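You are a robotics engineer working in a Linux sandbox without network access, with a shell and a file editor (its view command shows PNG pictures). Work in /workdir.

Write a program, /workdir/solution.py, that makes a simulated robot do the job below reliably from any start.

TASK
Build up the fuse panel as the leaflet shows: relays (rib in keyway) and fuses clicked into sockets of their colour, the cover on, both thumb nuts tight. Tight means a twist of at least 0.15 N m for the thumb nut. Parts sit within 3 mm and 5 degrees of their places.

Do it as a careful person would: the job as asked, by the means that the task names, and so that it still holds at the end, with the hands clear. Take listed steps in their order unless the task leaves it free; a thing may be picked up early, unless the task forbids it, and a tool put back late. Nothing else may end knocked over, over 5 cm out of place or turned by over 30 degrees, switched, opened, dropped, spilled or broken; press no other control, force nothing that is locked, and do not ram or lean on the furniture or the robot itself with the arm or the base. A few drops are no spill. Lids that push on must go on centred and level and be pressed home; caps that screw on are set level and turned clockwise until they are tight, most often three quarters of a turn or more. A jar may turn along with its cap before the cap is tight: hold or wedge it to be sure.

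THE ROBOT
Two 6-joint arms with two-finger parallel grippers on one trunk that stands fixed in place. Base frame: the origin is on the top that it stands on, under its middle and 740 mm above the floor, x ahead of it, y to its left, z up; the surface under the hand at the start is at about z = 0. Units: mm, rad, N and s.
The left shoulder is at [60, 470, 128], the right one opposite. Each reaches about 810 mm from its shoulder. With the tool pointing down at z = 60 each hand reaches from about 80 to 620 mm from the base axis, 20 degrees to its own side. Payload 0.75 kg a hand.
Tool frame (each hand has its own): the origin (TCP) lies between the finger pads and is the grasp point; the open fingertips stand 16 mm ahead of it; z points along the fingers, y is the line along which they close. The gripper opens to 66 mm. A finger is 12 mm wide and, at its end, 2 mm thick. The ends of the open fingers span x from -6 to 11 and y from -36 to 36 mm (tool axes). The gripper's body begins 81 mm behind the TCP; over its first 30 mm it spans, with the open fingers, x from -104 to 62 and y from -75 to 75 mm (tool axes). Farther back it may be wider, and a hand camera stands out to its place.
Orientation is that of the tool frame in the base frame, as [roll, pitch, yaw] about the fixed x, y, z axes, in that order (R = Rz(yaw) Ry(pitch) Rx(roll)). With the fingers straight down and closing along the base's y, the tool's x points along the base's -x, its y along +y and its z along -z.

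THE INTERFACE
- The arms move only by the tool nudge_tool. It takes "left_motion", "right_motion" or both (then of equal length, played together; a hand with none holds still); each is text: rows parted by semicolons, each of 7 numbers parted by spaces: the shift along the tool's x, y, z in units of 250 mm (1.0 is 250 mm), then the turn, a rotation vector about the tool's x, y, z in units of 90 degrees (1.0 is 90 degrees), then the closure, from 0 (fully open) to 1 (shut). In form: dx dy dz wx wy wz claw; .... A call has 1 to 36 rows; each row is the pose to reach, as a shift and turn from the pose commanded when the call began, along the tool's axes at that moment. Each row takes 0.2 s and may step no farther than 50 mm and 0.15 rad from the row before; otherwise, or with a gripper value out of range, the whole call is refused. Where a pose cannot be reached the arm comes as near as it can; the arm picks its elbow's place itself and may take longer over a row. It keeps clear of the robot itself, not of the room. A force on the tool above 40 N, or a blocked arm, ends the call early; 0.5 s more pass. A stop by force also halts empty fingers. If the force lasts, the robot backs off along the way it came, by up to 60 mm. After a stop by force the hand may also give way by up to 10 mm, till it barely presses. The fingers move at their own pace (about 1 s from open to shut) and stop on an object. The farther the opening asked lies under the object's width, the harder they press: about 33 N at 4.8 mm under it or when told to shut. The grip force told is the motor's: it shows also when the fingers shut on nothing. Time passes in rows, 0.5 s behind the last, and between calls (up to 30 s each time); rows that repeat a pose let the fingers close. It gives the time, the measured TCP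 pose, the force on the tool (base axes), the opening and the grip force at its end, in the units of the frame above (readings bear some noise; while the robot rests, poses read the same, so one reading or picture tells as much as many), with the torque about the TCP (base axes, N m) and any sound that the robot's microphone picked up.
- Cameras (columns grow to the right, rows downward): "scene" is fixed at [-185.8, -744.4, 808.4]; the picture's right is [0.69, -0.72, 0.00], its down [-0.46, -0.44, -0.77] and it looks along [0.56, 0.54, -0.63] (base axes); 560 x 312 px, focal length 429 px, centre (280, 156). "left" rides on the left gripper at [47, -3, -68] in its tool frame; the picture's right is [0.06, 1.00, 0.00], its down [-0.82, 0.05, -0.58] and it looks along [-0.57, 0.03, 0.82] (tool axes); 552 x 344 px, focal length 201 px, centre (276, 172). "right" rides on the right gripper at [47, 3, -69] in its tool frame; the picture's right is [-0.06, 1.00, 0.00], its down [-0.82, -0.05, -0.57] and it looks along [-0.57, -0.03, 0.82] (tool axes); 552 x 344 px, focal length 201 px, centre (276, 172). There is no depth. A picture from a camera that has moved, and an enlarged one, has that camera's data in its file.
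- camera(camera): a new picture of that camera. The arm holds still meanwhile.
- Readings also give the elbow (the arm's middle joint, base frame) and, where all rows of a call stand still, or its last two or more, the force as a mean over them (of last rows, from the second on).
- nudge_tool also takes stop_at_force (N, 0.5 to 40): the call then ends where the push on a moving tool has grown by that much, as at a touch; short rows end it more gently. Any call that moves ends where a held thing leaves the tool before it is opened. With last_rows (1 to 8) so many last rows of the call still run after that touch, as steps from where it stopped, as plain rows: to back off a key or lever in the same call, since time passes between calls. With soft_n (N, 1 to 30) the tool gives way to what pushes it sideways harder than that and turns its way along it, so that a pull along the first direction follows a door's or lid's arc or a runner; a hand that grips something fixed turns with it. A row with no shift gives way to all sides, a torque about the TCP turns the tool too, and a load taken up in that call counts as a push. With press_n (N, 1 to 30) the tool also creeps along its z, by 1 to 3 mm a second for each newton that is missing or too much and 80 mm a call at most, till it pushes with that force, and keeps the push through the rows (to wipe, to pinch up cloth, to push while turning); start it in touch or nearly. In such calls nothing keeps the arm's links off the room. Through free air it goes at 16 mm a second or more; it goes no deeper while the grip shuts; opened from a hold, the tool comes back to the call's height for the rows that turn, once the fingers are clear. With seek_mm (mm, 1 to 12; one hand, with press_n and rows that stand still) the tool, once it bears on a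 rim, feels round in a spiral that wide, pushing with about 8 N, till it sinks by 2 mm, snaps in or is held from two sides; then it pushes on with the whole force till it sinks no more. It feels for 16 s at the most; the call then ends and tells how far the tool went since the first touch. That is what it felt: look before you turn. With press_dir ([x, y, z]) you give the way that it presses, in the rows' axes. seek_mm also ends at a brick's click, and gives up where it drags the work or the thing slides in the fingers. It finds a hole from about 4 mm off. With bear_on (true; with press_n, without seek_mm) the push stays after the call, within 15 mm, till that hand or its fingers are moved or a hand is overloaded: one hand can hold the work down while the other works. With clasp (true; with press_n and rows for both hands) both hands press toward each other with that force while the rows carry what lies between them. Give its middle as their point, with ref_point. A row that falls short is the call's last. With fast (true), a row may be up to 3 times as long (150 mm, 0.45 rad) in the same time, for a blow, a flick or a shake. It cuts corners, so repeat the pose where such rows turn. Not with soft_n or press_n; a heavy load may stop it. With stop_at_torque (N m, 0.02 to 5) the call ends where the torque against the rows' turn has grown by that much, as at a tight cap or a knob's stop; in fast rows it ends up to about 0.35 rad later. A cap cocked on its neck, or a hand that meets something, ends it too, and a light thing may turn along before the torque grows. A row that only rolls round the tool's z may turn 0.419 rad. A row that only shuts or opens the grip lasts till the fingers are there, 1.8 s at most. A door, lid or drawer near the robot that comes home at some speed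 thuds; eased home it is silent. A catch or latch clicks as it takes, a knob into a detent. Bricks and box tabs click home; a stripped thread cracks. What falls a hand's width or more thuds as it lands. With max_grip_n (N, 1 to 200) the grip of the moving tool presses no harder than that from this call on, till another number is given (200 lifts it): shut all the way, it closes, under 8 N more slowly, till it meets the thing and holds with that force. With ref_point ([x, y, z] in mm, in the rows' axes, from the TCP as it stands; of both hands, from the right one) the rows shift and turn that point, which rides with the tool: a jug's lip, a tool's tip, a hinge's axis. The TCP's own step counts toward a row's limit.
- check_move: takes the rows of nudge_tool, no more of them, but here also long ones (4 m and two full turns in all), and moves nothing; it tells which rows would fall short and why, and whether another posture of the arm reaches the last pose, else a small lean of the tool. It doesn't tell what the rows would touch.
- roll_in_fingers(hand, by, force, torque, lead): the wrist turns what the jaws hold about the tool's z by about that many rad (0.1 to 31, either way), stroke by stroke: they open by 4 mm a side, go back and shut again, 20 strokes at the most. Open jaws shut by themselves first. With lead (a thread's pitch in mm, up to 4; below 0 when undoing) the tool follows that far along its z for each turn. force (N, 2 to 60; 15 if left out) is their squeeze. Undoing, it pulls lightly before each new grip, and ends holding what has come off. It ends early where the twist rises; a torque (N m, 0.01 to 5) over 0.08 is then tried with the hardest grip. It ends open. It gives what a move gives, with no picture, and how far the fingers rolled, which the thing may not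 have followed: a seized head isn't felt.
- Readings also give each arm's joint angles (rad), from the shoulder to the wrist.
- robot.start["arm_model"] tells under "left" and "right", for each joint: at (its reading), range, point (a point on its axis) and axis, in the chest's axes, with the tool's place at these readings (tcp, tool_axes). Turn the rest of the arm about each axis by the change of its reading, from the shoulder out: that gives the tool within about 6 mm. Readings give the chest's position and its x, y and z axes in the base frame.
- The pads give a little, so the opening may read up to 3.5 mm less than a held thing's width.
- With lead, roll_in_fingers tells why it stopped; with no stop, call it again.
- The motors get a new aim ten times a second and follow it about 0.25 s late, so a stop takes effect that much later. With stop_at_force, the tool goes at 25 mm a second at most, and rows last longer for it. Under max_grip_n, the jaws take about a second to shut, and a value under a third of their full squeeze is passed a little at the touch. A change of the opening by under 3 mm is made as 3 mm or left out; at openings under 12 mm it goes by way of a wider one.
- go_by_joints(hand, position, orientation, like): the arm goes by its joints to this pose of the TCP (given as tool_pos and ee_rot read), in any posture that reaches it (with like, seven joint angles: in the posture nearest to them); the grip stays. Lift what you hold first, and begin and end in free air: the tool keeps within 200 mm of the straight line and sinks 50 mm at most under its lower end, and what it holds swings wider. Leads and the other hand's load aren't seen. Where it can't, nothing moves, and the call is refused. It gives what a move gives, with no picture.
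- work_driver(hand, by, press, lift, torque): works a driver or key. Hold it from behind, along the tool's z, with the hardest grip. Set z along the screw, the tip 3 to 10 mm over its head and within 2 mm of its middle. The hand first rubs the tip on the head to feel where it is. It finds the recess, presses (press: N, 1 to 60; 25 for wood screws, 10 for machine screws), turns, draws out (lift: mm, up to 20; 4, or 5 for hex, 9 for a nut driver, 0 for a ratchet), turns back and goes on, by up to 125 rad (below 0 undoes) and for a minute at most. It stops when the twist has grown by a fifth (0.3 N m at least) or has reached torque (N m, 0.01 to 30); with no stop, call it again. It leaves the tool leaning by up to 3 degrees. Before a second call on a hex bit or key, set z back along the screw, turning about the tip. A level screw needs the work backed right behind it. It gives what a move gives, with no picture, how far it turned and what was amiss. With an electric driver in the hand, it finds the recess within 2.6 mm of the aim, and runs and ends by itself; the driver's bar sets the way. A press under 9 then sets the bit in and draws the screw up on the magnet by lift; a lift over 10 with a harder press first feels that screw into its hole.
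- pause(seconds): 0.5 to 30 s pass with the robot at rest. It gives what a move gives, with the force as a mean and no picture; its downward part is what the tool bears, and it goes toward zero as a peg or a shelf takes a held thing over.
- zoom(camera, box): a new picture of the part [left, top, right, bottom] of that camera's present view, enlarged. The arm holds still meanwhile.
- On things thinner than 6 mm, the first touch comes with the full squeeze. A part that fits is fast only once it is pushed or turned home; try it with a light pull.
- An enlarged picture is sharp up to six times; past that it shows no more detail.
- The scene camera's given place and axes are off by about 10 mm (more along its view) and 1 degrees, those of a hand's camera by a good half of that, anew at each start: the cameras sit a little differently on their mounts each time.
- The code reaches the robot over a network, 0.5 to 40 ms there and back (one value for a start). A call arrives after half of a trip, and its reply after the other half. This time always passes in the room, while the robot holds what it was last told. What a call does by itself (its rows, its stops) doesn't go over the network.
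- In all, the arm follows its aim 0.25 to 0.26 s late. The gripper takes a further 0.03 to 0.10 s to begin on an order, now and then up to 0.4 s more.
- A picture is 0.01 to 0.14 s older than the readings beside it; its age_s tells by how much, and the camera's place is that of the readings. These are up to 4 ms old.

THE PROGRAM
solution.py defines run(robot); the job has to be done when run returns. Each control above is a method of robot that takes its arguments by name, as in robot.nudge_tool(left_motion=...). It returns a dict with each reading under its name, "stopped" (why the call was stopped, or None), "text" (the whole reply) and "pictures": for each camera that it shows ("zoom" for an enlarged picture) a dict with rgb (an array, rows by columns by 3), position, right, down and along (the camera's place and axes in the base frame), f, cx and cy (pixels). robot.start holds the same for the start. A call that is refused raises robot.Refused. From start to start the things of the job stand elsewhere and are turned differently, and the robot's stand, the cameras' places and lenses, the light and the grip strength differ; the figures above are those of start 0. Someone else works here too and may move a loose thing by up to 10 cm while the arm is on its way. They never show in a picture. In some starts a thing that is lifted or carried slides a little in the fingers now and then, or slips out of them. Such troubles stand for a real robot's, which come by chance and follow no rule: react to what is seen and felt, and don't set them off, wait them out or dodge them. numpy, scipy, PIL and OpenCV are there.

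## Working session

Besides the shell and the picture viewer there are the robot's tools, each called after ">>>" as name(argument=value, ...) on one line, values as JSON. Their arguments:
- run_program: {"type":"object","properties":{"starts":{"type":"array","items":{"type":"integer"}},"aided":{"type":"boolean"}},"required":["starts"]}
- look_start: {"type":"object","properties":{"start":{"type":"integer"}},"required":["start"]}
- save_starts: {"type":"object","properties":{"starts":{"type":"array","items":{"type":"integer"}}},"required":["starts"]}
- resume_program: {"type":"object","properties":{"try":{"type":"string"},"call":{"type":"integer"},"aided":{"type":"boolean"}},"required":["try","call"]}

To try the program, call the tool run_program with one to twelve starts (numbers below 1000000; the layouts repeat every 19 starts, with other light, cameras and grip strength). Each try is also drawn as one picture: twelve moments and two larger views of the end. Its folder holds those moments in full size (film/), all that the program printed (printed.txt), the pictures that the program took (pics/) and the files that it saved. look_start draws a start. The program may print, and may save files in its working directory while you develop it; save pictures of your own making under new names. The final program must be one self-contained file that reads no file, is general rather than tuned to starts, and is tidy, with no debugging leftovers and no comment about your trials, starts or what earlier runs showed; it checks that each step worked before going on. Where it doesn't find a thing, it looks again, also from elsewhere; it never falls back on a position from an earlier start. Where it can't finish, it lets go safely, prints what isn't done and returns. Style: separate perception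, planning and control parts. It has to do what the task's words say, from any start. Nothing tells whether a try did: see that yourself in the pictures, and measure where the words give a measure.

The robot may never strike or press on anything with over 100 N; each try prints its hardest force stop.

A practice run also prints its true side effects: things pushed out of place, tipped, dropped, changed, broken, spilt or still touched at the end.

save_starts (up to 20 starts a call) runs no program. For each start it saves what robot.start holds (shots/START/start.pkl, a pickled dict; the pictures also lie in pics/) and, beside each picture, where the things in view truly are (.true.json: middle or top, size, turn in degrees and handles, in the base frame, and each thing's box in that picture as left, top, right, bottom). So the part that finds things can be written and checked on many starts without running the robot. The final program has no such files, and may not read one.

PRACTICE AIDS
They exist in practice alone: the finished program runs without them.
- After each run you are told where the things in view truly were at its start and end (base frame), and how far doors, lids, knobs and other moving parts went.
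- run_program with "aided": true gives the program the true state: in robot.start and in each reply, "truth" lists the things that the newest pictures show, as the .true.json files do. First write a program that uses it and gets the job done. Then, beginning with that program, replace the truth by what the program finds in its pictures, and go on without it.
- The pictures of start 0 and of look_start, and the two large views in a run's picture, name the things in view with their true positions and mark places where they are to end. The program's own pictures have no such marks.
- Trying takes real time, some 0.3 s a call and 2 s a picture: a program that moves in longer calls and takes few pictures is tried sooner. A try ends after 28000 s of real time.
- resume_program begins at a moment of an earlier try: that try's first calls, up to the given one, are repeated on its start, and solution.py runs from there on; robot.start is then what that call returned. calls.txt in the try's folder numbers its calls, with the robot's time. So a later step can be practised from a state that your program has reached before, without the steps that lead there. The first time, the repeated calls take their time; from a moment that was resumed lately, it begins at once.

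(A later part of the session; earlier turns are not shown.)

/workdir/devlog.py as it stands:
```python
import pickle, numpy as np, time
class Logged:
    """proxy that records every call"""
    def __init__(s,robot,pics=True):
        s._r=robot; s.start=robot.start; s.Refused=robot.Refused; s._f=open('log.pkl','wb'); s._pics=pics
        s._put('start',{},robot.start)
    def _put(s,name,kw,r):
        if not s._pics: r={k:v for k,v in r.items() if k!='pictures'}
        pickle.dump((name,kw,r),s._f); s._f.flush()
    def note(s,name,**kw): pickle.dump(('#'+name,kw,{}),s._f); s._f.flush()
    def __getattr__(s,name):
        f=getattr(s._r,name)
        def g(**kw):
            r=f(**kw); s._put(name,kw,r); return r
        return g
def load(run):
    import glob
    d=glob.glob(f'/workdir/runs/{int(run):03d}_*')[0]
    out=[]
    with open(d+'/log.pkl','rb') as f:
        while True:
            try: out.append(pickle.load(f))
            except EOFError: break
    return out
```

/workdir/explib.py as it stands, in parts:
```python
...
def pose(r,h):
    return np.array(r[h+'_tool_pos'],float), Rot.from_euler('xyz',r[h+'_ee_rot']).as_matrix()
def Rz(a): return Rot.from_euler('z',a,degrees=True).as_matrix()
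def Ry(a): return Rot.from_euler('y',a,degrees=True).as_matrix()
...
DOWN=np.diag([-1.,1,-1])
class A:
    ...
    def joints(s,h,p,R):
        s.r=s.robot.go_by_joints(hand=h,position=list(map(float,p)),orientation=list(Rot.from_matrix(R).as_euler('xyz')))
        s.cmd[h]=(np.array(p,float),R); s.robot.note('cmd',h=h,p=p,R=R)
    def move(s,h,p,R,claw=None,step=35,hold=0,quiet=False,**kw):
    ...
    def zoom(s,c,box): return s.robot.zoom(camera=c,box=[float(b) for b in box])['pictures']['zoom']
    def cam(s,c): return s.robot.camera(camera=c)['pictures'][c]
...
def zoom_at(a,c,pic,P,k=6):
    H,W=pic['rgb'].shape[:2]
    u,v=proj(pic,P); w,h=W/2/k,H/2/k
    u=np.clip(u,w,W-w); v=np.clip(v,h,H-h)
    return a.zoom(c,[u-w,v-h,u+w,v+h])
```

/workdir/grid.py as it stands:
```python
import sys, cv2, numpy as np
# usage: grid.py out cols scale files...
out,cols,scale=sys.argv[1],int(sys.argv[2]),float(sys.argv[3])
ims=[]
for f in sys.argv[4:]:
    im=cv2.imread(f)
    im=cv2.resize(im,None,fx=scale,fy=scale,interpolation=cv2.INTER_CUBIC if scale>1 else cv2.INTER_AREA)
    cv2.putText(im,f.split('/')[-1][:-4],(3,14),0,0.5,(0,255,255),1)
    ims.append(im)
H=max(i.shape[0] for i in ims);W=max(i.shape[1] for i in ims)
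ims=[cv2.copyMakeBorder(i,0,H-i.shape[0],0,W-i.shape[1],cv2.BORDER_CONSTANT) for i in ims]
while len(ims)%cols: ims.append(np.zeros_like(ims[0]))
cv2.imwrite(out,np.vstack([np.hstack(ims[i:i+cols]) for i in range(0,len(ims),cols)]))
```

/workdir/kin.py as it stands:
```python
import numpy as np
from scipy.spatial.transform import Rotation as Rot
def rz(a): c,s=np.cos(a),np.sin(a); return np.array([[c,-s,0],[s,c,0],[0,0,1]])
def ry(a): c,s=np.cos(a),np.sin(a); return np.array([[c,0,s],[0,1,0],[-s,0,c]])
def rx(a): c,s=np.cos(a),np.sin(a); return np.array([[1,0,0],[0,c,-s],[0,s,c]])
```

View /workdir/tmp/g.png

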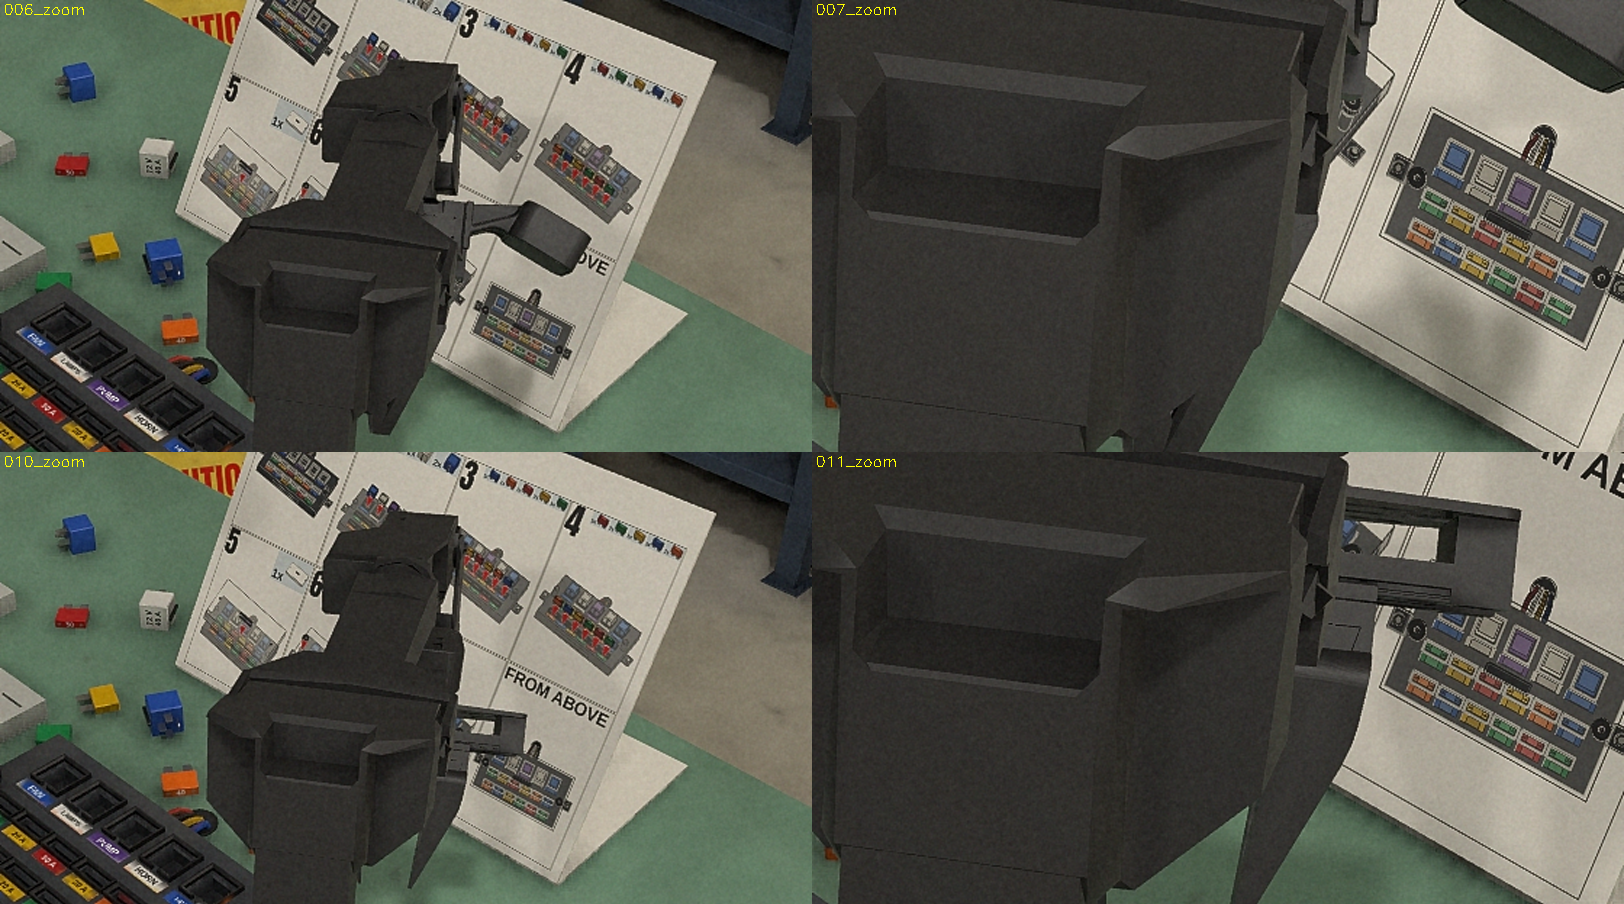

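```bash
cd /workdir; cat >> kin.py <<'E'
L1,OFF,L2,L3=305.9,0.196,300.0,199.75
SH={'left':np.array([60,470,128.]),'right':np.array([60,-470,128.])}
def fk(h,q):
    R1=rz(q[0]); e=SH[h]+R1@ry(q[1]+OFF)[:,2]*L1
    R2=R1@ry(q[1]+q[2]); w=e+R2[:,2]*L2
    R=R2@rz(q[3])@ry(q[4])@rz(q[5])
    return w+R[:,2]*L3,R
def ik(h,p,R,near=None):
    w=np.array(p)-R[:,2]*L3-SH[h]
    q0=np.arctan2(w[1],w[0]); d=np.linalg.norm(w)
    el=np.arccos(np.clip((d*d-L1*L1-L2*L2)/(2*L1*L2),-1,1))
    up=np.arctan2(np.hypot(w[0],w[1]),w[2])-np.arctan2(L2*np.sin(el),L1+L2*np.cos(el))
    q1=up-OFF; q2=el+OFF
    M=(rz(q0)@ry(q1+q2)).T@R
    q4=np.arccos(np.clip(M[2,2],-1,1)); q3=np.arctan2(M[1,2],M[0,2]); q5=np.arctan2(M[2,1],-M[2,0])
    return np.array([q0,q1,q2,q3,q4,q5])
def qread(r,h):
    q=np.array(r[h+'_joint angles'])[[0,1,3,4,5,6]]
    return q*([-1,1,1,-1,1,-1] if h=='left' else 1)
E
python3 - <<'E'
import pickle,numpy as np,devlog
from kin import *
from explib import pose
np.set_printoptions(suppress=True,linewidth=200,precision=1)
L=devlog.load(6)
last=None;k=0
for i,(n,kw,r) in enumerate(L):
    if n=='#cmd' and kw['h']=='left':
        h='left'; qc=ik(h,kw['p'],kw['R']); r=L[i-1][2]; p,R=pose(r,h); qm=ik(h,p,R)
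        extra=''
        if i+1<len(L) and L[i+1][0]=='pause':
            extra=(ik(h,*pose(L[i+1][2],h))-qc)*1000
        if last is not None and (k<28 or 50<k<100): print(k,'dq',(qc-last)*1000,'err',(qm-qc)*1000,'p',p-kw['p'],extra, np.abs(qm-qread(r,h)).max().round(3))
        last=qc;k+=1
E
```

```text
1 dq [-213.9  193.4  105.3    0.  -298.7 -213.9] err [ 7.3  0.3 -2.4  2.2  8.1 10.3] p [1.2 2.7 0.6]  0.002
2 dq [ 4.1  4.7 -5.3  0.   0.6  4.1] err [ 3.3 -0.3  4.5  0.9  3.2  6.6] p [-0.6  2.2 -1.2]  0.002
3 dq [ 4.1  4.7 -5.4  0.   0.6  4.1] err [0.  0.7 8.6 0.4 3.1 1.6] p [-2.2  2.1 -2.7]  0.001
4 dq [ 4.1  4.7 -5.4  0.   0.7  4.1] err [-3.   3.6 13.4  1.6  3.2  0.2] p [-3.7  2.4 -5. ]  0.002
5 dq [ 4.   4.7 -5.4  0.   0.7  4. ] err [-1.7  3.1 15.1  0.4  3.5  1.9] p [-4.   2.9 -5.3]  0.001
6 dq [ 4.   4.8 -5.5  0.   0.7  4. ] err [-3.5  1.5 15.7  0.2  1.6  0.1] p [-4.3  2.3 -5. ]  0.001
7 dq [ 3.9  4.8 -5.5  0.   0.7  3.9] err [-3.3  2.  16.2  1.1  1.3  0.1] p [-4.2  2.5 -5.3]  0.002
8 dq [ 3.9  4.8 -5.6  0.   0.8  3.9] err [-6.1 -0.3 17.8  1.7 -0.2 -2.9] p [-4.9  2.  -5. ]  0.002
9 dq [ 3.9  4.8 -5.6  0.   0.8  3.9] err [-3.8  1.8 16.8  0.4  0.3 -2.3] p [-4.4  2.2 -5.4]  0.002
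10 dq [ 3.8  4.8 -5.6  0.   0.8  3.8] err [-2.9  1.8 18.5  0.5 -1.4 -1.4] p [-4.3  2.5 -5.9]  0.001
11 dq [ 3.8  4.8 -5.7  0.   0.8  3.8] err [-2.9  1.7 16.5  0.3 -2.2 -1.4] p [-3.8  2.  -5.3]  0.002
12 dq [ 3.8  4.8 -5.7  0.   0.9  3.8] err [-2.7  4.  15.8  0.4 -3.8  0.9] p [-3.3  1.7 -5.9]  0.002
13 dq [ 3.7  4.9 -5.8  0.   0.9  3.7] err [-3.2  2.8 15.5  0.5 -2.3  0.3] p [-3.6  1.7 -5.4]  0.001
14 dq [-3.7 -4.9  5.8  0.  -0.9 -3.7] err [ 0.8  7.4  9.7  0.5 -1.1  4.3] p [-1.6  1.8 -5.3]  0.002
15 dq [-3.8 -4.8  5.7  0.  -0.9 -3.8] err [ 4.6 12.1  3.8  0.4  0.1  6.1] p [ 0.4  1.8 -5.2]  0.002
16 dq [-3.8 -4.8  5.7  0.  -0.8 -3.8] err [ 1.8 17.1  0.7  0.6  1.   3.3] p [ 0.4  0.6 -6. ]  0.001
17 dq [-3.8 -4.8  5.6  0.  -0.8 -3.8] err [ 1.6 21.6 -2.7 -0.1  2.2  2.3] p [ 0.9 -0.1 -6.5]  0.001
18 dq [-3.9 -4.8  5.6  0.  -0.8 -3.9] err [ 0.2 22.2  0.1  0.7  0.7  0.7] p [ 0.3  0.  -7.5]  0.003
19 dq [-3.9 -4.8  5.6  0.  -0.8 -3.9] err [ 0.2 22.8 -0.1  0.8  3.1  1.7] p [ 0.   0.3 -7.6]  0.001
20 dq [-3.9 -4.8  5.5  0.  -0.7 -3.9] err [-1.1 20.5  2.   0.7  3.3  0.5] p [-0.8  0.4 -7.4]  0.002
21 dq [-4.  -4.8  5.5  0.  -0.7 -4. ] err [ 2.3 21.5  2.  -0.9  1.   4.3] p [ 0.1  0.7 -7.7]  0.001
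22 dq [-4.  -4.7  5.4  0.  -0.7 -4. ] err [ 3.5 22.6 -2.  -0.3  3.2  5.3] p [ 1.   0.6 -6.9]  0.0
23 dq [-4.1 -4.7  5.4  0.  -0.7 -4.1] err [ 3.9 21.8  0.1 -0.4  1.9  5.7] p [ 0.8  0.9 -7.2]  0.002
24 dq [-4.1 -4.7  5.4  0.  -0.6 -4.1] err [ 4.7 23.5 -2.4 -0.5  2.7  5.6] p [ 1.4  0.7 -7. ]  0.001
25 dq [-4.1 -4.7  5.3  0.  -0.6 -4.1] err [ 6.8 21.7  0.2 -1.2  2.7  7.9] p [ 1.2  1.6 -7.1]  0.002
26 dq [ 4.5 -4.3  4.8  0.  -0.5  4.5] err [ 2.9 23.  -0.8 -1.2  2.4  3.9] p [ 0.6  0.4 -7.2]  0.002
27 dq [ 4.6 -4.3  4.8  0.  -0.5  4.6] err [-3.8 20.3  1.2 -0.5  2.3 -1.9] p [-1.2 -0.7 -6.9]  0.004
51 dq [ 0.  -1.7 -5.   0.   6.7  0. ] err [ 0.4  6.3 15.2 -0.2 -2.7  1.1] p [-2.6  2.5 -6.4]  0.002
52 dq [ 0.  -1.7 -5.   0.   6.7  0. ] err [ 1.6  7.8 16.2 -1.5 -3.7  2.7] p [-2.5  2.6 -7.2]  0.002
53 dq [ 0.  -1.7 -5.   0.   6.7  0. ] err [ 1.   8.2 17.2 -0.1 -5.1  1.5] p [-2.4  2.6 -7.6]  0.002
54 dq [ 0.  -1.6 -5.1  0.   6.7  0. ] err [ 0.5  9.9 17.3 -0.1 -6.9  1. ] p [-2.2  2.2 -8.2]  0.002
55 dq [ 0.  -1.6 -5.1  0.   6.7  0. ] err [ 0.  11.8 18.   0.1 -3.9 -0.3] p [-2.8  2.6 -9. ]  0.002
56 dq [ 0.  -1.5 -5.2  0.   6.7  0. ] err [-0.1 14.  16.1  0.1 -4.2 -0.4] p [-2.3  2.1 -9.2]  0.004
57 dq [ 0.  -1.5 -5.2  0.   6.7  0. ] err [ 0.7 15.  18.1 -1.8 -3.6  1.8] p [ -2.8   2.4 -10.1]  0.002
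58 dq [ 0.  -1.4 -5.2  0.   6.7 -0. ] err [ 1.  15.4 21.1 -1.  -4.9  1.9] p [ -3.    2.9 -11.1]  0.002
59 dq [ 0.  -1.4 -5.3  0.   6.7  0. ] err [ 1.5 18.  17.5 -1.  -3.9  2.4] p [ -2.2   2.4 -10.9]  0.002
60 dq [ 0.  -1.3 -5.3  0.   6.7  0. ] err [ 0.4 17.9 15.2 -0.3 -2.2  1.1] p [ -2.1   2.  -10.2]  0.003
61 dq [ 0.  -1.3 -5.4  0.   6.7  0. ] err [ 1.7 18.4 17.7 -1.  -4.5  2.5] p [ -2.    2.3 -11.1]  0.002
62 dq [ 0.   1.3  5.4  0.  -6.7  0. ] err [ 1.2 17.6 10.  -0.3  3.3  1.9] p [-1.7  2.  -8.6]  0.002
63 dq [ 0.   1.3  5.3  0.  -6.7  0. ] err [ 0.1 16.5  5.   0.2  4.4  0.8] p [-1.1  1.1 -6.8]  0.003
64 dq [ 0.   1.4  5.3  0.  -6.7 -0. ] err [ 1.  14.6 -0.2 -0.9  3.7  0.7] p [ 0.   0.2 -4.7]  0.003
65 dq [ 0.   1.4  5.2  0.  -6.7  0. ] err [ 0.6 12.9 -0.3 -0.3  3.4  1.2] p [ 0.   0.2 -4.1]  0.003
66 dq [ 0.   1.5  5.2  0.  -6.7  0. ] err [ 0.7 12.   2.4 -0.3  1.6  1.2] p [-0.3  0.5 -4.6]  0.003
67 dq [ 0.   1.5  5.2  0.  -6.7 -0. ] err [ 0.3 10.4  0.8 -0.4  2.   0.8] p [-0.2  0.2 -3.6]  0.003
68 dq [ 0.   1.6  5.1  0.  -6.7  0. ] err [ 0.8  8.   2.5 -0.4  2.7  1.4] p [-0.6  0.8 -3.3]  0.003
69 dq [ 0.   1.6  5.1  0.  -6.7  0. ] err [ 1.2  7.5 -1.1 -1.2  4.7  2.2] p [-0.2  0.4 -2.1]  0.002
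70 dq [ 0.   1.7  5.   0.  -6.7  0. ] err [ 0.3  4.4 -0.1 -0.7  1.8  1. ] p [-0.2  0.1 -1.4]  0.003
71 dq [ 0.   1.7  5.   0.  -6.7  0. ] err [ 0.9  4.6 -0.7 -0.6  5.   0.5] p [-0.4  0.6 -1.3]  0.003
72 dq [ 0.   1.7  5.   0.  -6.7  0. ] err [ 0.5  2.2 -2.1 -0.8  6.   0.1] p [-0.4  0.4 -0.1]  0.004
73 dq [ 0.   1.8  4.9  0.  -6.7  0. ] err [ 0.6  1.8  0.4 -0.8  3.9  0.2] p [-0.6  0.6 -0.7]  0.004
74 dq [-318.5 -105.5  115.7  200.1  -62.3 -593.4] err [ 8.2 20.2 -1.1 -9.9 -1.7  8.4] p [ 0.9 -0.3 -6.1] [ 8.6 19.   0.4 -7.8 -2.6  8.1] 0.002
75 dq [359.8 -97.9 125.1 195.2 -85.9 -19.3] err [-7.6 13.6 -0.5 -4.3  9.5 -3.6] p [-2.4 -1.4 -4.2] [-7.2 12.8  0.9 -3.4  7.7 -3.8] 0.001
76 dq [  39.6  216.9 -303.6 -631.8  261.5   74.4] err [-1.7 -5.1 18.3  8.1 -0.4  0.7] p [-3.4  3.9 -3.9] [-1.  -4.4 17.6  4.9 -0.6  1. ] 0.002
77 dq [-220.    20.2  -93.5  227.2   10.9 -131.8] err [ 1.  -0.8 18.4 -7.5 -2.6  2.3] p [-3.5  2.4 -5.1] [-0.1  0.3 15.  -4.5 -0.9  0.6] 0.002
78 dq [ 392.4  -62.   181.8   -5.5  210.1 1368. ] err [-3.2 17.6 -0.5 -7.1 -3.2 -8.3] p [ 0.1 -2.6 -4.5] [-2.  16.5  3.6 -6.2 -3.1 -5.1] 0.001
79 dq [   10.1    91.6  -213.7  -175.3  -103.7 -1010.1] err [-0.2 -1.5 19.7  4.8  1.9 -1. ] p [-4.3  3.2 -5. ] [-0.2  1.5 14.7  1.6  2.2 -1.3] 0.002
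80 dq [-208.1  214.  -170.9   40.6  -34.1  150.6] err [ 4.  -2.7 20.9  0.5  5.2 -2.3] p [-3.9  5.3 -4.4] [ 4.1  0.1 17.2  0.5  6.  -2.3] 0.002
81 dq [-156.3 -317.2  280.5   94.5  -36.8  -17.5] err [ 9.1 17.1  0.9 -5.2  2.7 10.9] p [ 1.6  1.  -5.5] [ 8.6 13.5  5.1 -3.3  2.9  8.3] 0.002
82 dq [  81.4  195.3 -121.2  -22.4  298.2  735.5] err [-1.6  5.  13.6 -0.1 -3.9 -1.3] p [-2.2  1.4 -4.6] [-1.3  5.7 11.7  0.  -2.7 -1. ] 0.001
83 dq [ -108.3    78.8  -194.8    -1.4  -294.5 -1343. ] err [-0.8  1.5 21.5 -1.7  0.   5.4] p [-3.8  3.4 -6.9] [-0.8  2.8 18.6 -0.8  0.3  2.2] 0.001
84 dq [ -25.9 -114.1  161.6   48.    10.1 1062.7] err [ 5.3 18.8  8.9 -6.6 -2.7 -0.1] p [-0.1  1.  -9.2] [ 5.5 17.5 10.8 -6.4 -3.3  2. ] 0.002
85 dq [ 487.  -133.4  253.6  -53.6   15.5   72.9] err [ -4.3  23.  -10.3   3.1   3.8  -4.9] p [ 2.1 -1.6 -3.9] [-4.2 22.1 -8.8  3.3  3.4 -3.8] 0.002
86 dq [ -691.5   -69.9   105.5   464.1  -265.3 -1149.2] err [ 5.3  3.8 17.9 -7.9 -6.8  7.7] p [-1.9  3.8 -6.9] [ 3.6  5.7 16.8 -3.5 -6.9  6.1] 0.002
87 dq [ 675.4  -37.   -44.8 -575.7  244.2  575.2] err [-6.3  7.3 10.6  7.8 -5.8 -3. ] p [-1.6  0.6 -5.2] [-5.9  8.3  8.1  3.8 -3.1 -3.4] 0.001
88 dq [-343.1  617.7 -739.2  142.   309.9  796.7] err [ 2.   5.2 15.7 -6.1 -6.5 -6.1] p [-1.8  1.2 -6.1] [ 1.8  5.1 14.  -5.8 -6.8 -6.3] 0.001
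89 dq [ -23.8 -516.2  664.9  198.8 -544.4 -907.5] err [ 5.4 24.6 -2.3 -8.4  3.   5.3] p [ 0.5 -0.1 -7.8] [ 5.6 20.9  2.4 -6.5  1.   4.8] 0.002
90 dq [-111.1   10.7  -25.   217.7   17.2 -333.7] err [ 1.6  6.7 19.6 -6.1 -7.6 -0.6] p [-2.8  2.4 -8.6] [ 1.5  6.8 17.2 -2.2 -6.2 -1.3] 0.002
91 dq [ 199.1  354.3 -481.5 -634.3  532.5  711.7] err [-3.9  1.1 18.   7.8 -6.7 -4.3] p [-2.3  1.9 -5.4] [-3.4  4.1 13.   4.9 -1.9 -5.7] 0.001
92 dq [ 237.4 -492.1  568.2  156.2 -157.7  268.3] err [-4.3 21.9 -6.2 -1.4  2.9 -5.8] p [ 1.2 -2.1 -3.5] [-3.3 19.3 -1.3 -1.1  0.7 -4.5] 0.002
93 dq [-171.   277.1 -321.4  106.7   88.1  401.2] err [-0.8 -3.1 20.3 -2.5 -5.5 -8.9] p [-3.6  1.8 -4.1] [-0.9 -1.7 17.1 -1.6 -3.8 -9. ] 0.001
94 dq [ -215.6  -112.7    96.     20.9  -279.5 -1216.9] err [ 1.9 22.8 -0.1 -4.   4.5  6.4] p [ 0.2 -0.4 -7.8] [ 1.7 22.5  1.1 -2.1  3.1  5.9] 0.002
95 dq [ 415.5  -73.9  227.3 -179.9   42.1  551.8] err [-0.8 26.1 -6.8  2.6 -4.2  3.6] p [ 3.1 -1.1 -5.7] [ 1.6 24.9 -4.8  1.2 -4.6  4.2] 0.001
96 dq [-333.9  123.9 -254.4  214.9 -172.1  297.5] err [-0.2  6.  17.  -3.6  1.7 -5. ] p [-3.6  2.4 -7.7] [ 0.1  7.7 14.4 -2.1  1.  -3.1] 0.002
97 dq [-169.5 -306.5  471.6  333.5 -329.7 -586.7] err [ 11.1  18.5  -4.6 -16.4   5.5  19.6] p [ 0.7  0.9 -5.3] [  9.2  15.    3.9 -11.7  -3.5  10.9] 0.002
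98 dq [ 546.4  314.5 -369.8 -555.4  551.9  333.9] err [-3.7  0.1 19.1  6.  -8.1 -4.5] p [-3.5  1.5 -5.3] [-2.9  1.2 15.9  4.2 -6.2 -3. ] 0.002
99 dq [ 120.3   79.  -106.7 -156.8   58.2 -253.5] err [-0.8  1.3 19.5  9.5 -2.5 10.8] p [-4.1  2.7 -5.9] [ 1.   4.8 16.5  5.1 -2.  10.8] 0.001
```

```bash
cd /workdir
cat > solution.py <<'E'
import sys; sys.path.insert(0,'/workdir')
from explib import *
def tiles(a,c,k,rows):
    w,h=552/k,344/k
    for j in rows:
        for i in range(k): a.zoom(c,[i*w,j*h,(i+1)*w,(j+1)*h])
def run(robot):
    a=A(robot)
    sc=robot.start['pictures']['scene']
    a.joints('left',[300,330,240],DOWN)
    a.joints('right',[330,-230,240],DOWN)
    for p,R in (([330,-30,200],DOWN@Ry(5)),([330,-20,130],DOWN@Ry(15)),([230,-30,150],DOWN@Ry(-25)),([260,-70,150],Rz(90)@DOWN@Ry(-5)),([280,-140,130],Rz(60)@DOWN@Ry(0))):
        a.move('right',p,R); a.robot.pause(seconds=3)
        a.robot.note('mosaic'); a.cam('right'); tiles(a,'right',3,[0,1])
    a.move('right',[330,-230,240],DOWN)
    a.move('right',[330,-520,240],DOWN)
    P=np.array([250,120,150.])
    v=P-sc['position']; v/=np.linalg.norm(v)
    z=sc['down']-v*(sc['down']@v); z/=np.linalg.norm(z)
    for x in (np.cross(v,z),-v):
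        R=np.column_stack([x,np.cross(z,x),z])
        a.move('left',P,R,claw=0.55,hold=4)
        a.robot.note('grip')
        p=a.cam('scene')
        zoom_at(a,'scene',p,P-z*100,2.6)
        zoom_at(a,'scene',p,P-z*35,6)
E
```

```text
(no output)
```

>>> run_program(starts=[0])

```text
start 0: the program ran to its end; ended at 41 s after 57 calls; force stops 0; side effects: none; picture: runs/007_start0/film.png
truly, at the start (base frame, mm): panel cover middle [345.0, -480.0, 29.0], turned 135.0 degrees; blue relay middle [440.0, 61.0, 14.0], turned -157.0 degrees; white relay middle [333.0, 409.0, 14.0], turned -95.0 degrees; purple relay middle [432.0, 435.0, 14.0], turned 84.0 degrees; white relay middle [546.0, 190.0, 14.0], turned -4.0 degrees; blue relay middle [569.0, 351.0, 14.0], turned 121.0 degrees; yellow blade fuse middle [421.0, 130.0, 5.0], turned 63.0 degrees; red blade fuse middle [489.0, 251.0, 5.0], turned -48.0 degrees; yellow blade fuse middle [168.0, -71.0, 5.0], turned -118.0 degrees; orange blade fuse middle [402.0, -1.0, 5.0], turned -36.0 degrees; blue blade fuse middle [124.0, 177.0, 5.0], turned 108.0 degrees; orange blade fuse middle [407.0, -103.0, 5.0], turned -48.0 degrees; blue blade fuse middle [268.0, 113.0, 9.0], turned -178.0 degrees; yellow blade fuse middle [162.0, 84.0, 5.0], turned 104.0 degrees; green blade fuse middle [162.0, 301.0, 5.0], turned 10.0 degrees; red blade fuse middle [108.0, -37.0, 5.0], turned 121.0 degrees
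truly, at the end (base frame, mm): panel cover middle [345.0, -480.0, 29.0], turned 135.0 degrees; blue relay middle [440.0, 61.0, 14.0], turned -157.0 degrees; white relay middle [333.0, 409.0, 14.0], turned -95.0 degrees; purple relay middle [432.0, 435.0, 14.0], turned 84.0 degrees; white relay middle [546.0, 190.0, 14.0], turned -4.0 degrees; blue relay middle [569.0, 351.0, 14.0], turned 121.0 degrees; green blade fuse middle [462.0, -21.0, 5.0], turned -45.0 degrees; yellow blade fuse middle [421.0, 130.0, 5.0], turned 63.0 degrees; red blade fuse middle [489.0, 251.0, 5.0], turned -48.0 degrees; orange blade fuse middle [402.0, -1.0, 5.0], turned -36.0 degrees; blue blade fuse middle [124.0, 177.0, 5.0], turned 108.0 degrees; orange blade fuse middle [407.0, -103.0, 5.0], turned -48.0 degrees; blue blade fuse middle [268.0, 113.0, 9.0], turned -178.0 degrees; yellow blade fuse middle [162.0, 84.0, 5.0], turned 104.0 degrees; green blade fuse middle [162.0, 301.0, 5.0], turned 10.0 degrees; red blade fuse middle [108.0, -37.0, 5.0], turned 121.0 degrees
move right [330 -30 200] err [-0.2 -3.7 -7.5] rot [-1.1  0.4 -0.2] None [-4.0, -4.1, -1.9] 66.0
move right [330 -20 130] err [-0.8 -0.6 -2.6] rot [-0.6  0.   0.1] None [-0.2, 0.2, 1.6] 66.0
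move right [230 -30 150] err [ -0.7   0.5 -15.4] rot [-1.7  0.9  0.1] None [1.5, 5.4, 0.2] 66.0
move right [260 -70 150] err [-1.  -3.9 -7.5] rot [-0.8  0.2 -0.2] None [-1.3, -3.1, -0.7] 66.0
move right [ 280 -140  130] err [ -1.3  -0.3 -10.9] rot [-1.6  1.   0.4] None [2.7, 4.5, 1.8] 66.0
move right [ 330 -230  240] err [  1.2   0.3 -14.3] rot [-1.4  1.5  0.5] None [1.0, 0.5, -1.9] 66.0
move right [ 330 -520  240] err [-1.7 -0.3 -4.7] rot [ 0.2  1.  -0.1] None [-0.4, 0.1, -0.1] 66.0
move left [250. 120. 150.] err [-2.9  5.8 -6.2] rot [1.  0.6 0.2] None [-1.6, 2.3, 0.3] 29.9
move left [250. 120. 150.] err [-0.2  3.  -6.2] rot [0.8 0.4 0.1] None [-0.9, 1.7, -0.1] 29.9
```

```bash
cd /workdir; python3 grid.py tmp/g.png 2 1.45 $(ls runs/007_start0/pics/*zoom.png | tail -4); python3 - <<'E'
import devlog,numpy as np,cv2,pickle
L=devlog.load(7); M=[]
for i,(n,kw,r) in enumerate(L):
    if n=='#mosaic':
        base=L[i+1][2]['pictures']['right']; Z=[L[i+2+k][2]['pictures']['zoom'] for k in range(6)]
        print([(z['f'],z['cx'],z['cy']) for z in Z]); print([np.round(z['along'],4).tolist() for z in Z[::5]],[z['position'].tolist() for z in Z[::5]], base['f'])
        im=np.vstack([np.hstack([Z[j*3+k]['rgb'] for k in range(3)]) for j in range(2)])
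        cv2.imwrite(f'tmp/mos{len(M)}.png',im[:,:,::-1]); M.append(dict(Z[0],rgb=im,tiles=Z,read=L[i-1][2]))
pickle.dump(M,open('tmp/mos.pkl','wb'))
E
```

```text
[(602.2, 827.8, 515.9), (602.2, 276.0, 515.9), (602.2, -275.8, 515.9), (602.3, 828.0, 172.0), (602.3, 276.0, 172.0), (602.3, -276.0, 172.0)]
[[0.4949, -0.0523, -0.8673], [0.4949, -0.0523, -0.8673]] [[290.1, -28.7, 265.8], [290.1, -28.7, 265.8]] 200.8
[(602.2, 827.8, 515.9), (602.2, 276.0, 515.9), (602.2, -275.8, 515.9), (602.3, 828.0, 172.0), (602.3, 276.0, 172.0), (602.3, -276.0, 172.0)]
[[0.3379, -0.0451, -0.9401], [0.3379, -0.0451, -0.9401]] [[301.9, -16.7, 204.8], [301.9, -16.7, 204.8]] 200.8
[(602.2, 827.8, 515.9), (602.2, 276.0, 515.9), (602.2, -275.8, 515.9), (602.3, 828.0, 172.0), (602.3, 276.0, 172.0), (602.3, -276.0, 172.0)]
[[0.8599, -0.0469, -0.5083], [0.8599, -0.0469, -0.5083]] [[158.8, -26.3, 178.2], [158.8, -26.3, 178.2]] 200.8
[(602.2, 827.8, 515.9), (602.2, 276.0, 515.9), (602.2, -275.8, 515.9), (602.3, 828.0, 172.0), (602.3, 276.0, 172.0), (602.3, -276.0, 172.0)]
[[0.0313, 0.6297, -0.7762], [0.0313, 0.6298, -0.7762]] [[257.1, -125.0, 208.5], [257.1, -125.0, 208.5]] 200.8
[(602.2, 827.8, 515.9), (602.2, 276.0, 515.9), (602.2, -275.8, 515.9), (602.3, 828.0, 172.0), (602.3, 276.0, 172.0), (602.3, -276.0, 172.0)]
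[[0.3014, 0.46, -0.8353], [0.3014, 0.46, -0.8353]] [[253.9, -178.3, 189.4], [253.9, -178.3, 189.4]] 200.8
```

View /workdir/tmp/g.png

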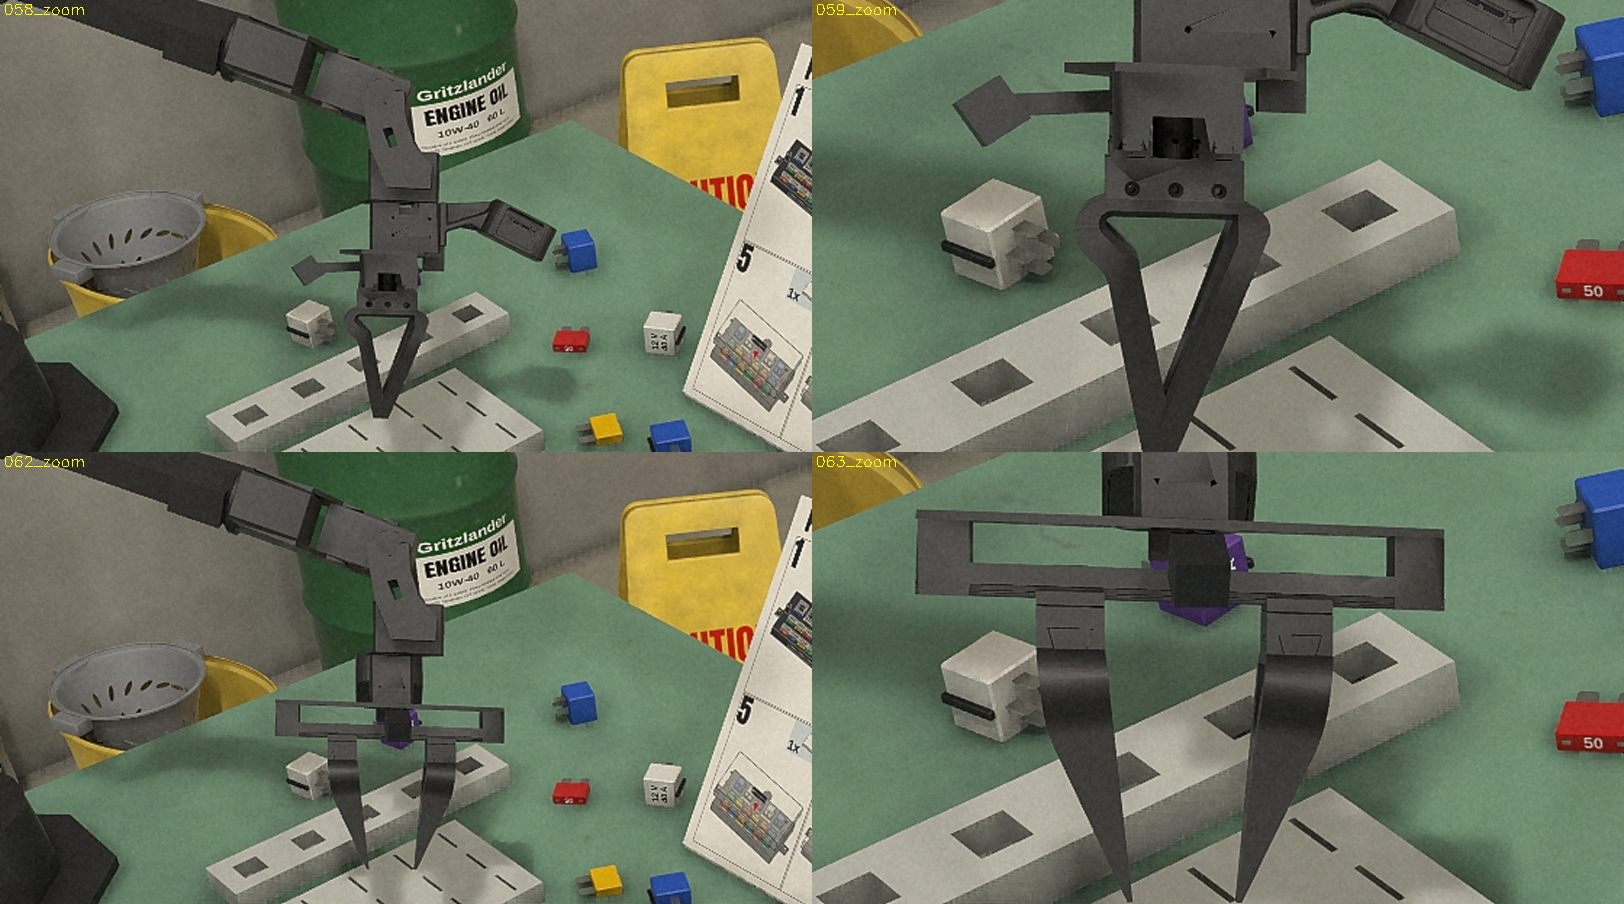

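View /workdir/tmp/mos0.png

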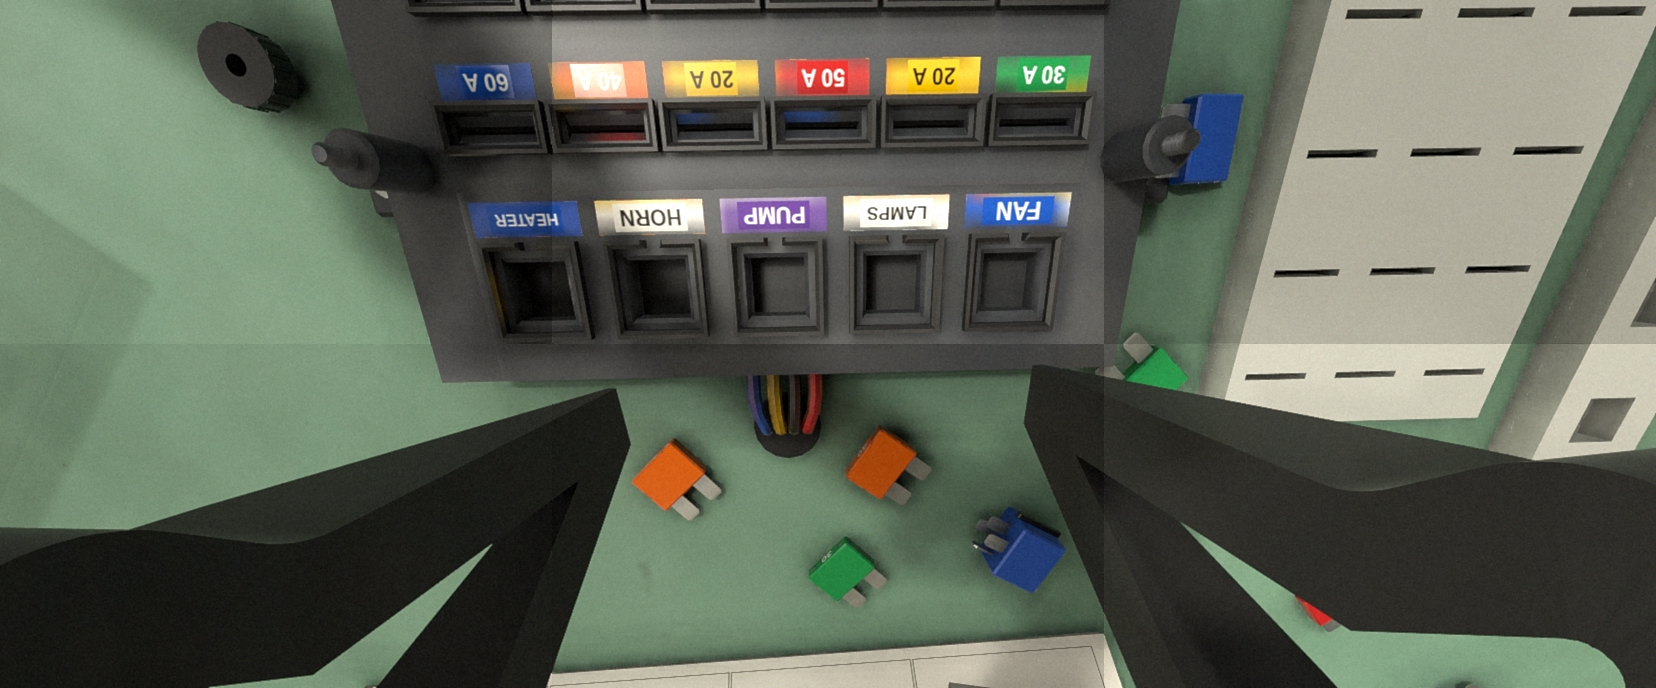

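View /workdir/tmp/mos2.png

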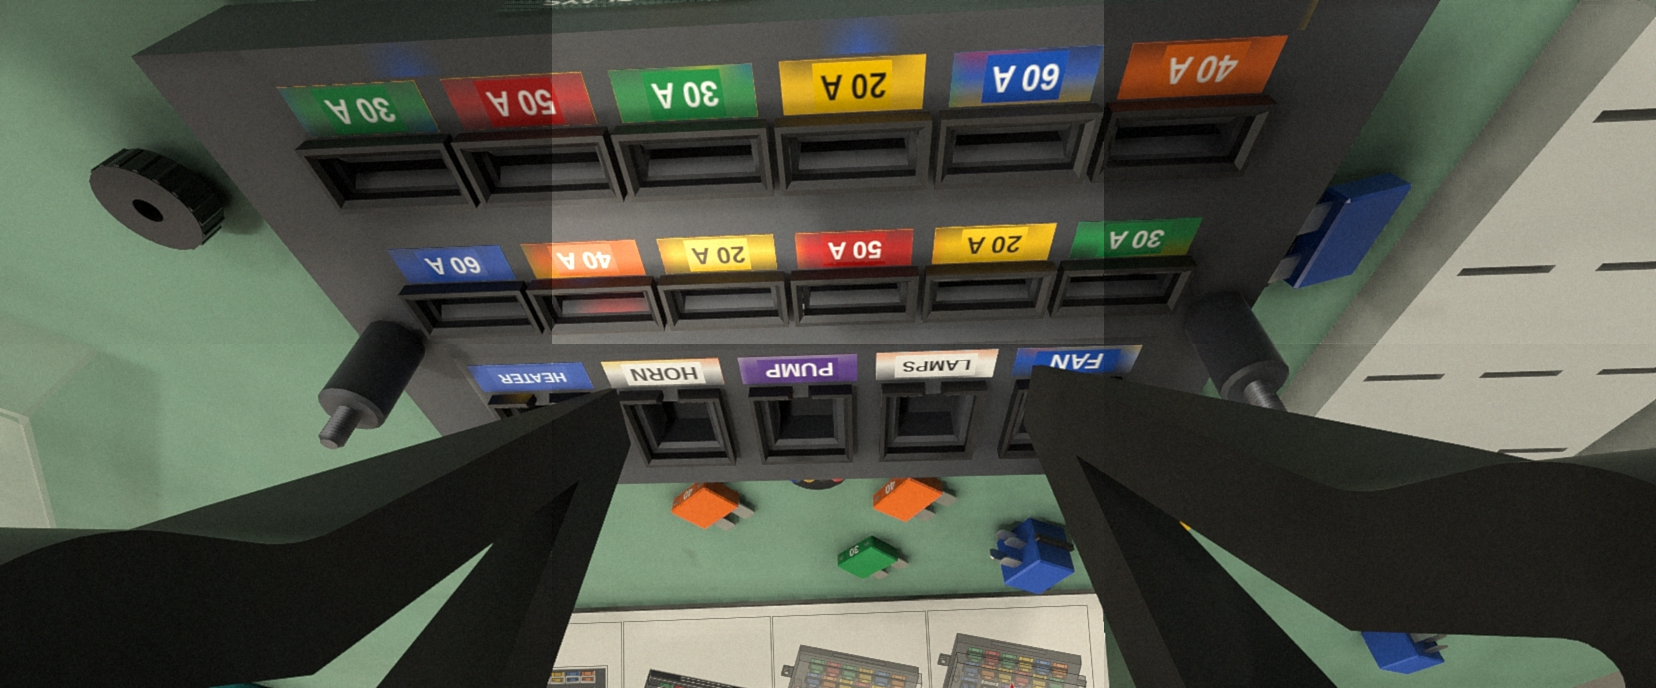

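```bash
cd /workdir; cat > geo1.py <<'E'
import pickle,numpy as np,cv2
from scipy.optimize import least_squares
from scipy.spatial.transform import Rotation as Rot
np.set_printoptions(suppress=True,linewidth=200,precision=2)
M=pickle.load(open('tmp/mos.pkl','rb'))
def Rc(m): 
    U,_,V=np.linalg.svd(np.column_stack([m['right'],m['down'],m['along']])); return U@V
def back(m,uv,z):
    d=Rc(m)@np.array([(uv[0]-m['cx'])/m['f'],(uv[1]-m['cy'])/m['f'],1]); return m['position']+d*(z-m['position'][2])/d[2]
if __name__=='__main__':
  for uv in [(434,64),(532,63),(1091,55),(1087,90),(998,57),(469,202),(1071,192),(1067,226),(720,198),(826,196),(443,381)]: print(uv,back(M[0],uv,32))
  for uv in [(133,56),(276,88),(1287,36),(388,249),(1202,217),(468,365),(1142,345),(738,356),(857,353)]: print(uv,back(M[2],uv,32))
E
python3 geo1.py; python3 - <<'E'
import cv2,numpy as np
cv2.imwrite('/workdir/tmp/g.png',np.vstack([cv2.imread(f'/workdir/tmp/mos{i}.png') for i in (1,3)]))
E
```

```text
(434, 64) [ 252.58 -157.18   32.  ]
(532, 63) [ 254.4  -125.79   32.  ]
(1091, 55) [263.92  48.63  32.  ]
(1087, 90) [272.8   48.73  32.  ]
(998, 57) [262.53  20.19  32.  ]
(469, 202) [ 291.31 -160.03   32.  ]
(1071, 192) [301.16  47.59  32.  ]
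(1067, 226) [311.6   47.63  32.  ]
(720, 198) [295.54 -72.01  32.  ]
(826, 196) [297.2  -35.47  32.  ]
(443, 381) [ 353.37 -193.84   32.  ]
(133, 56) [ 211.1  -175.88   32.  ]
(276, 88) [ 218.28 -150.8    32.  ]
(1287, 36) [218.91  62.64  32.  ]
(388, 249) [ 257.65 -153.17   32.  ]
(1202, 217) [258.16  64.41  32.  ]
(468, 365) [ 301.53 -156.04   32.  ]
(1142, 345) [302.2   66.42  32.  ]
(738, 356) [301.37 -64.18  32.  ]
(857, 353) [301.73 -24.96  32.  ]
```

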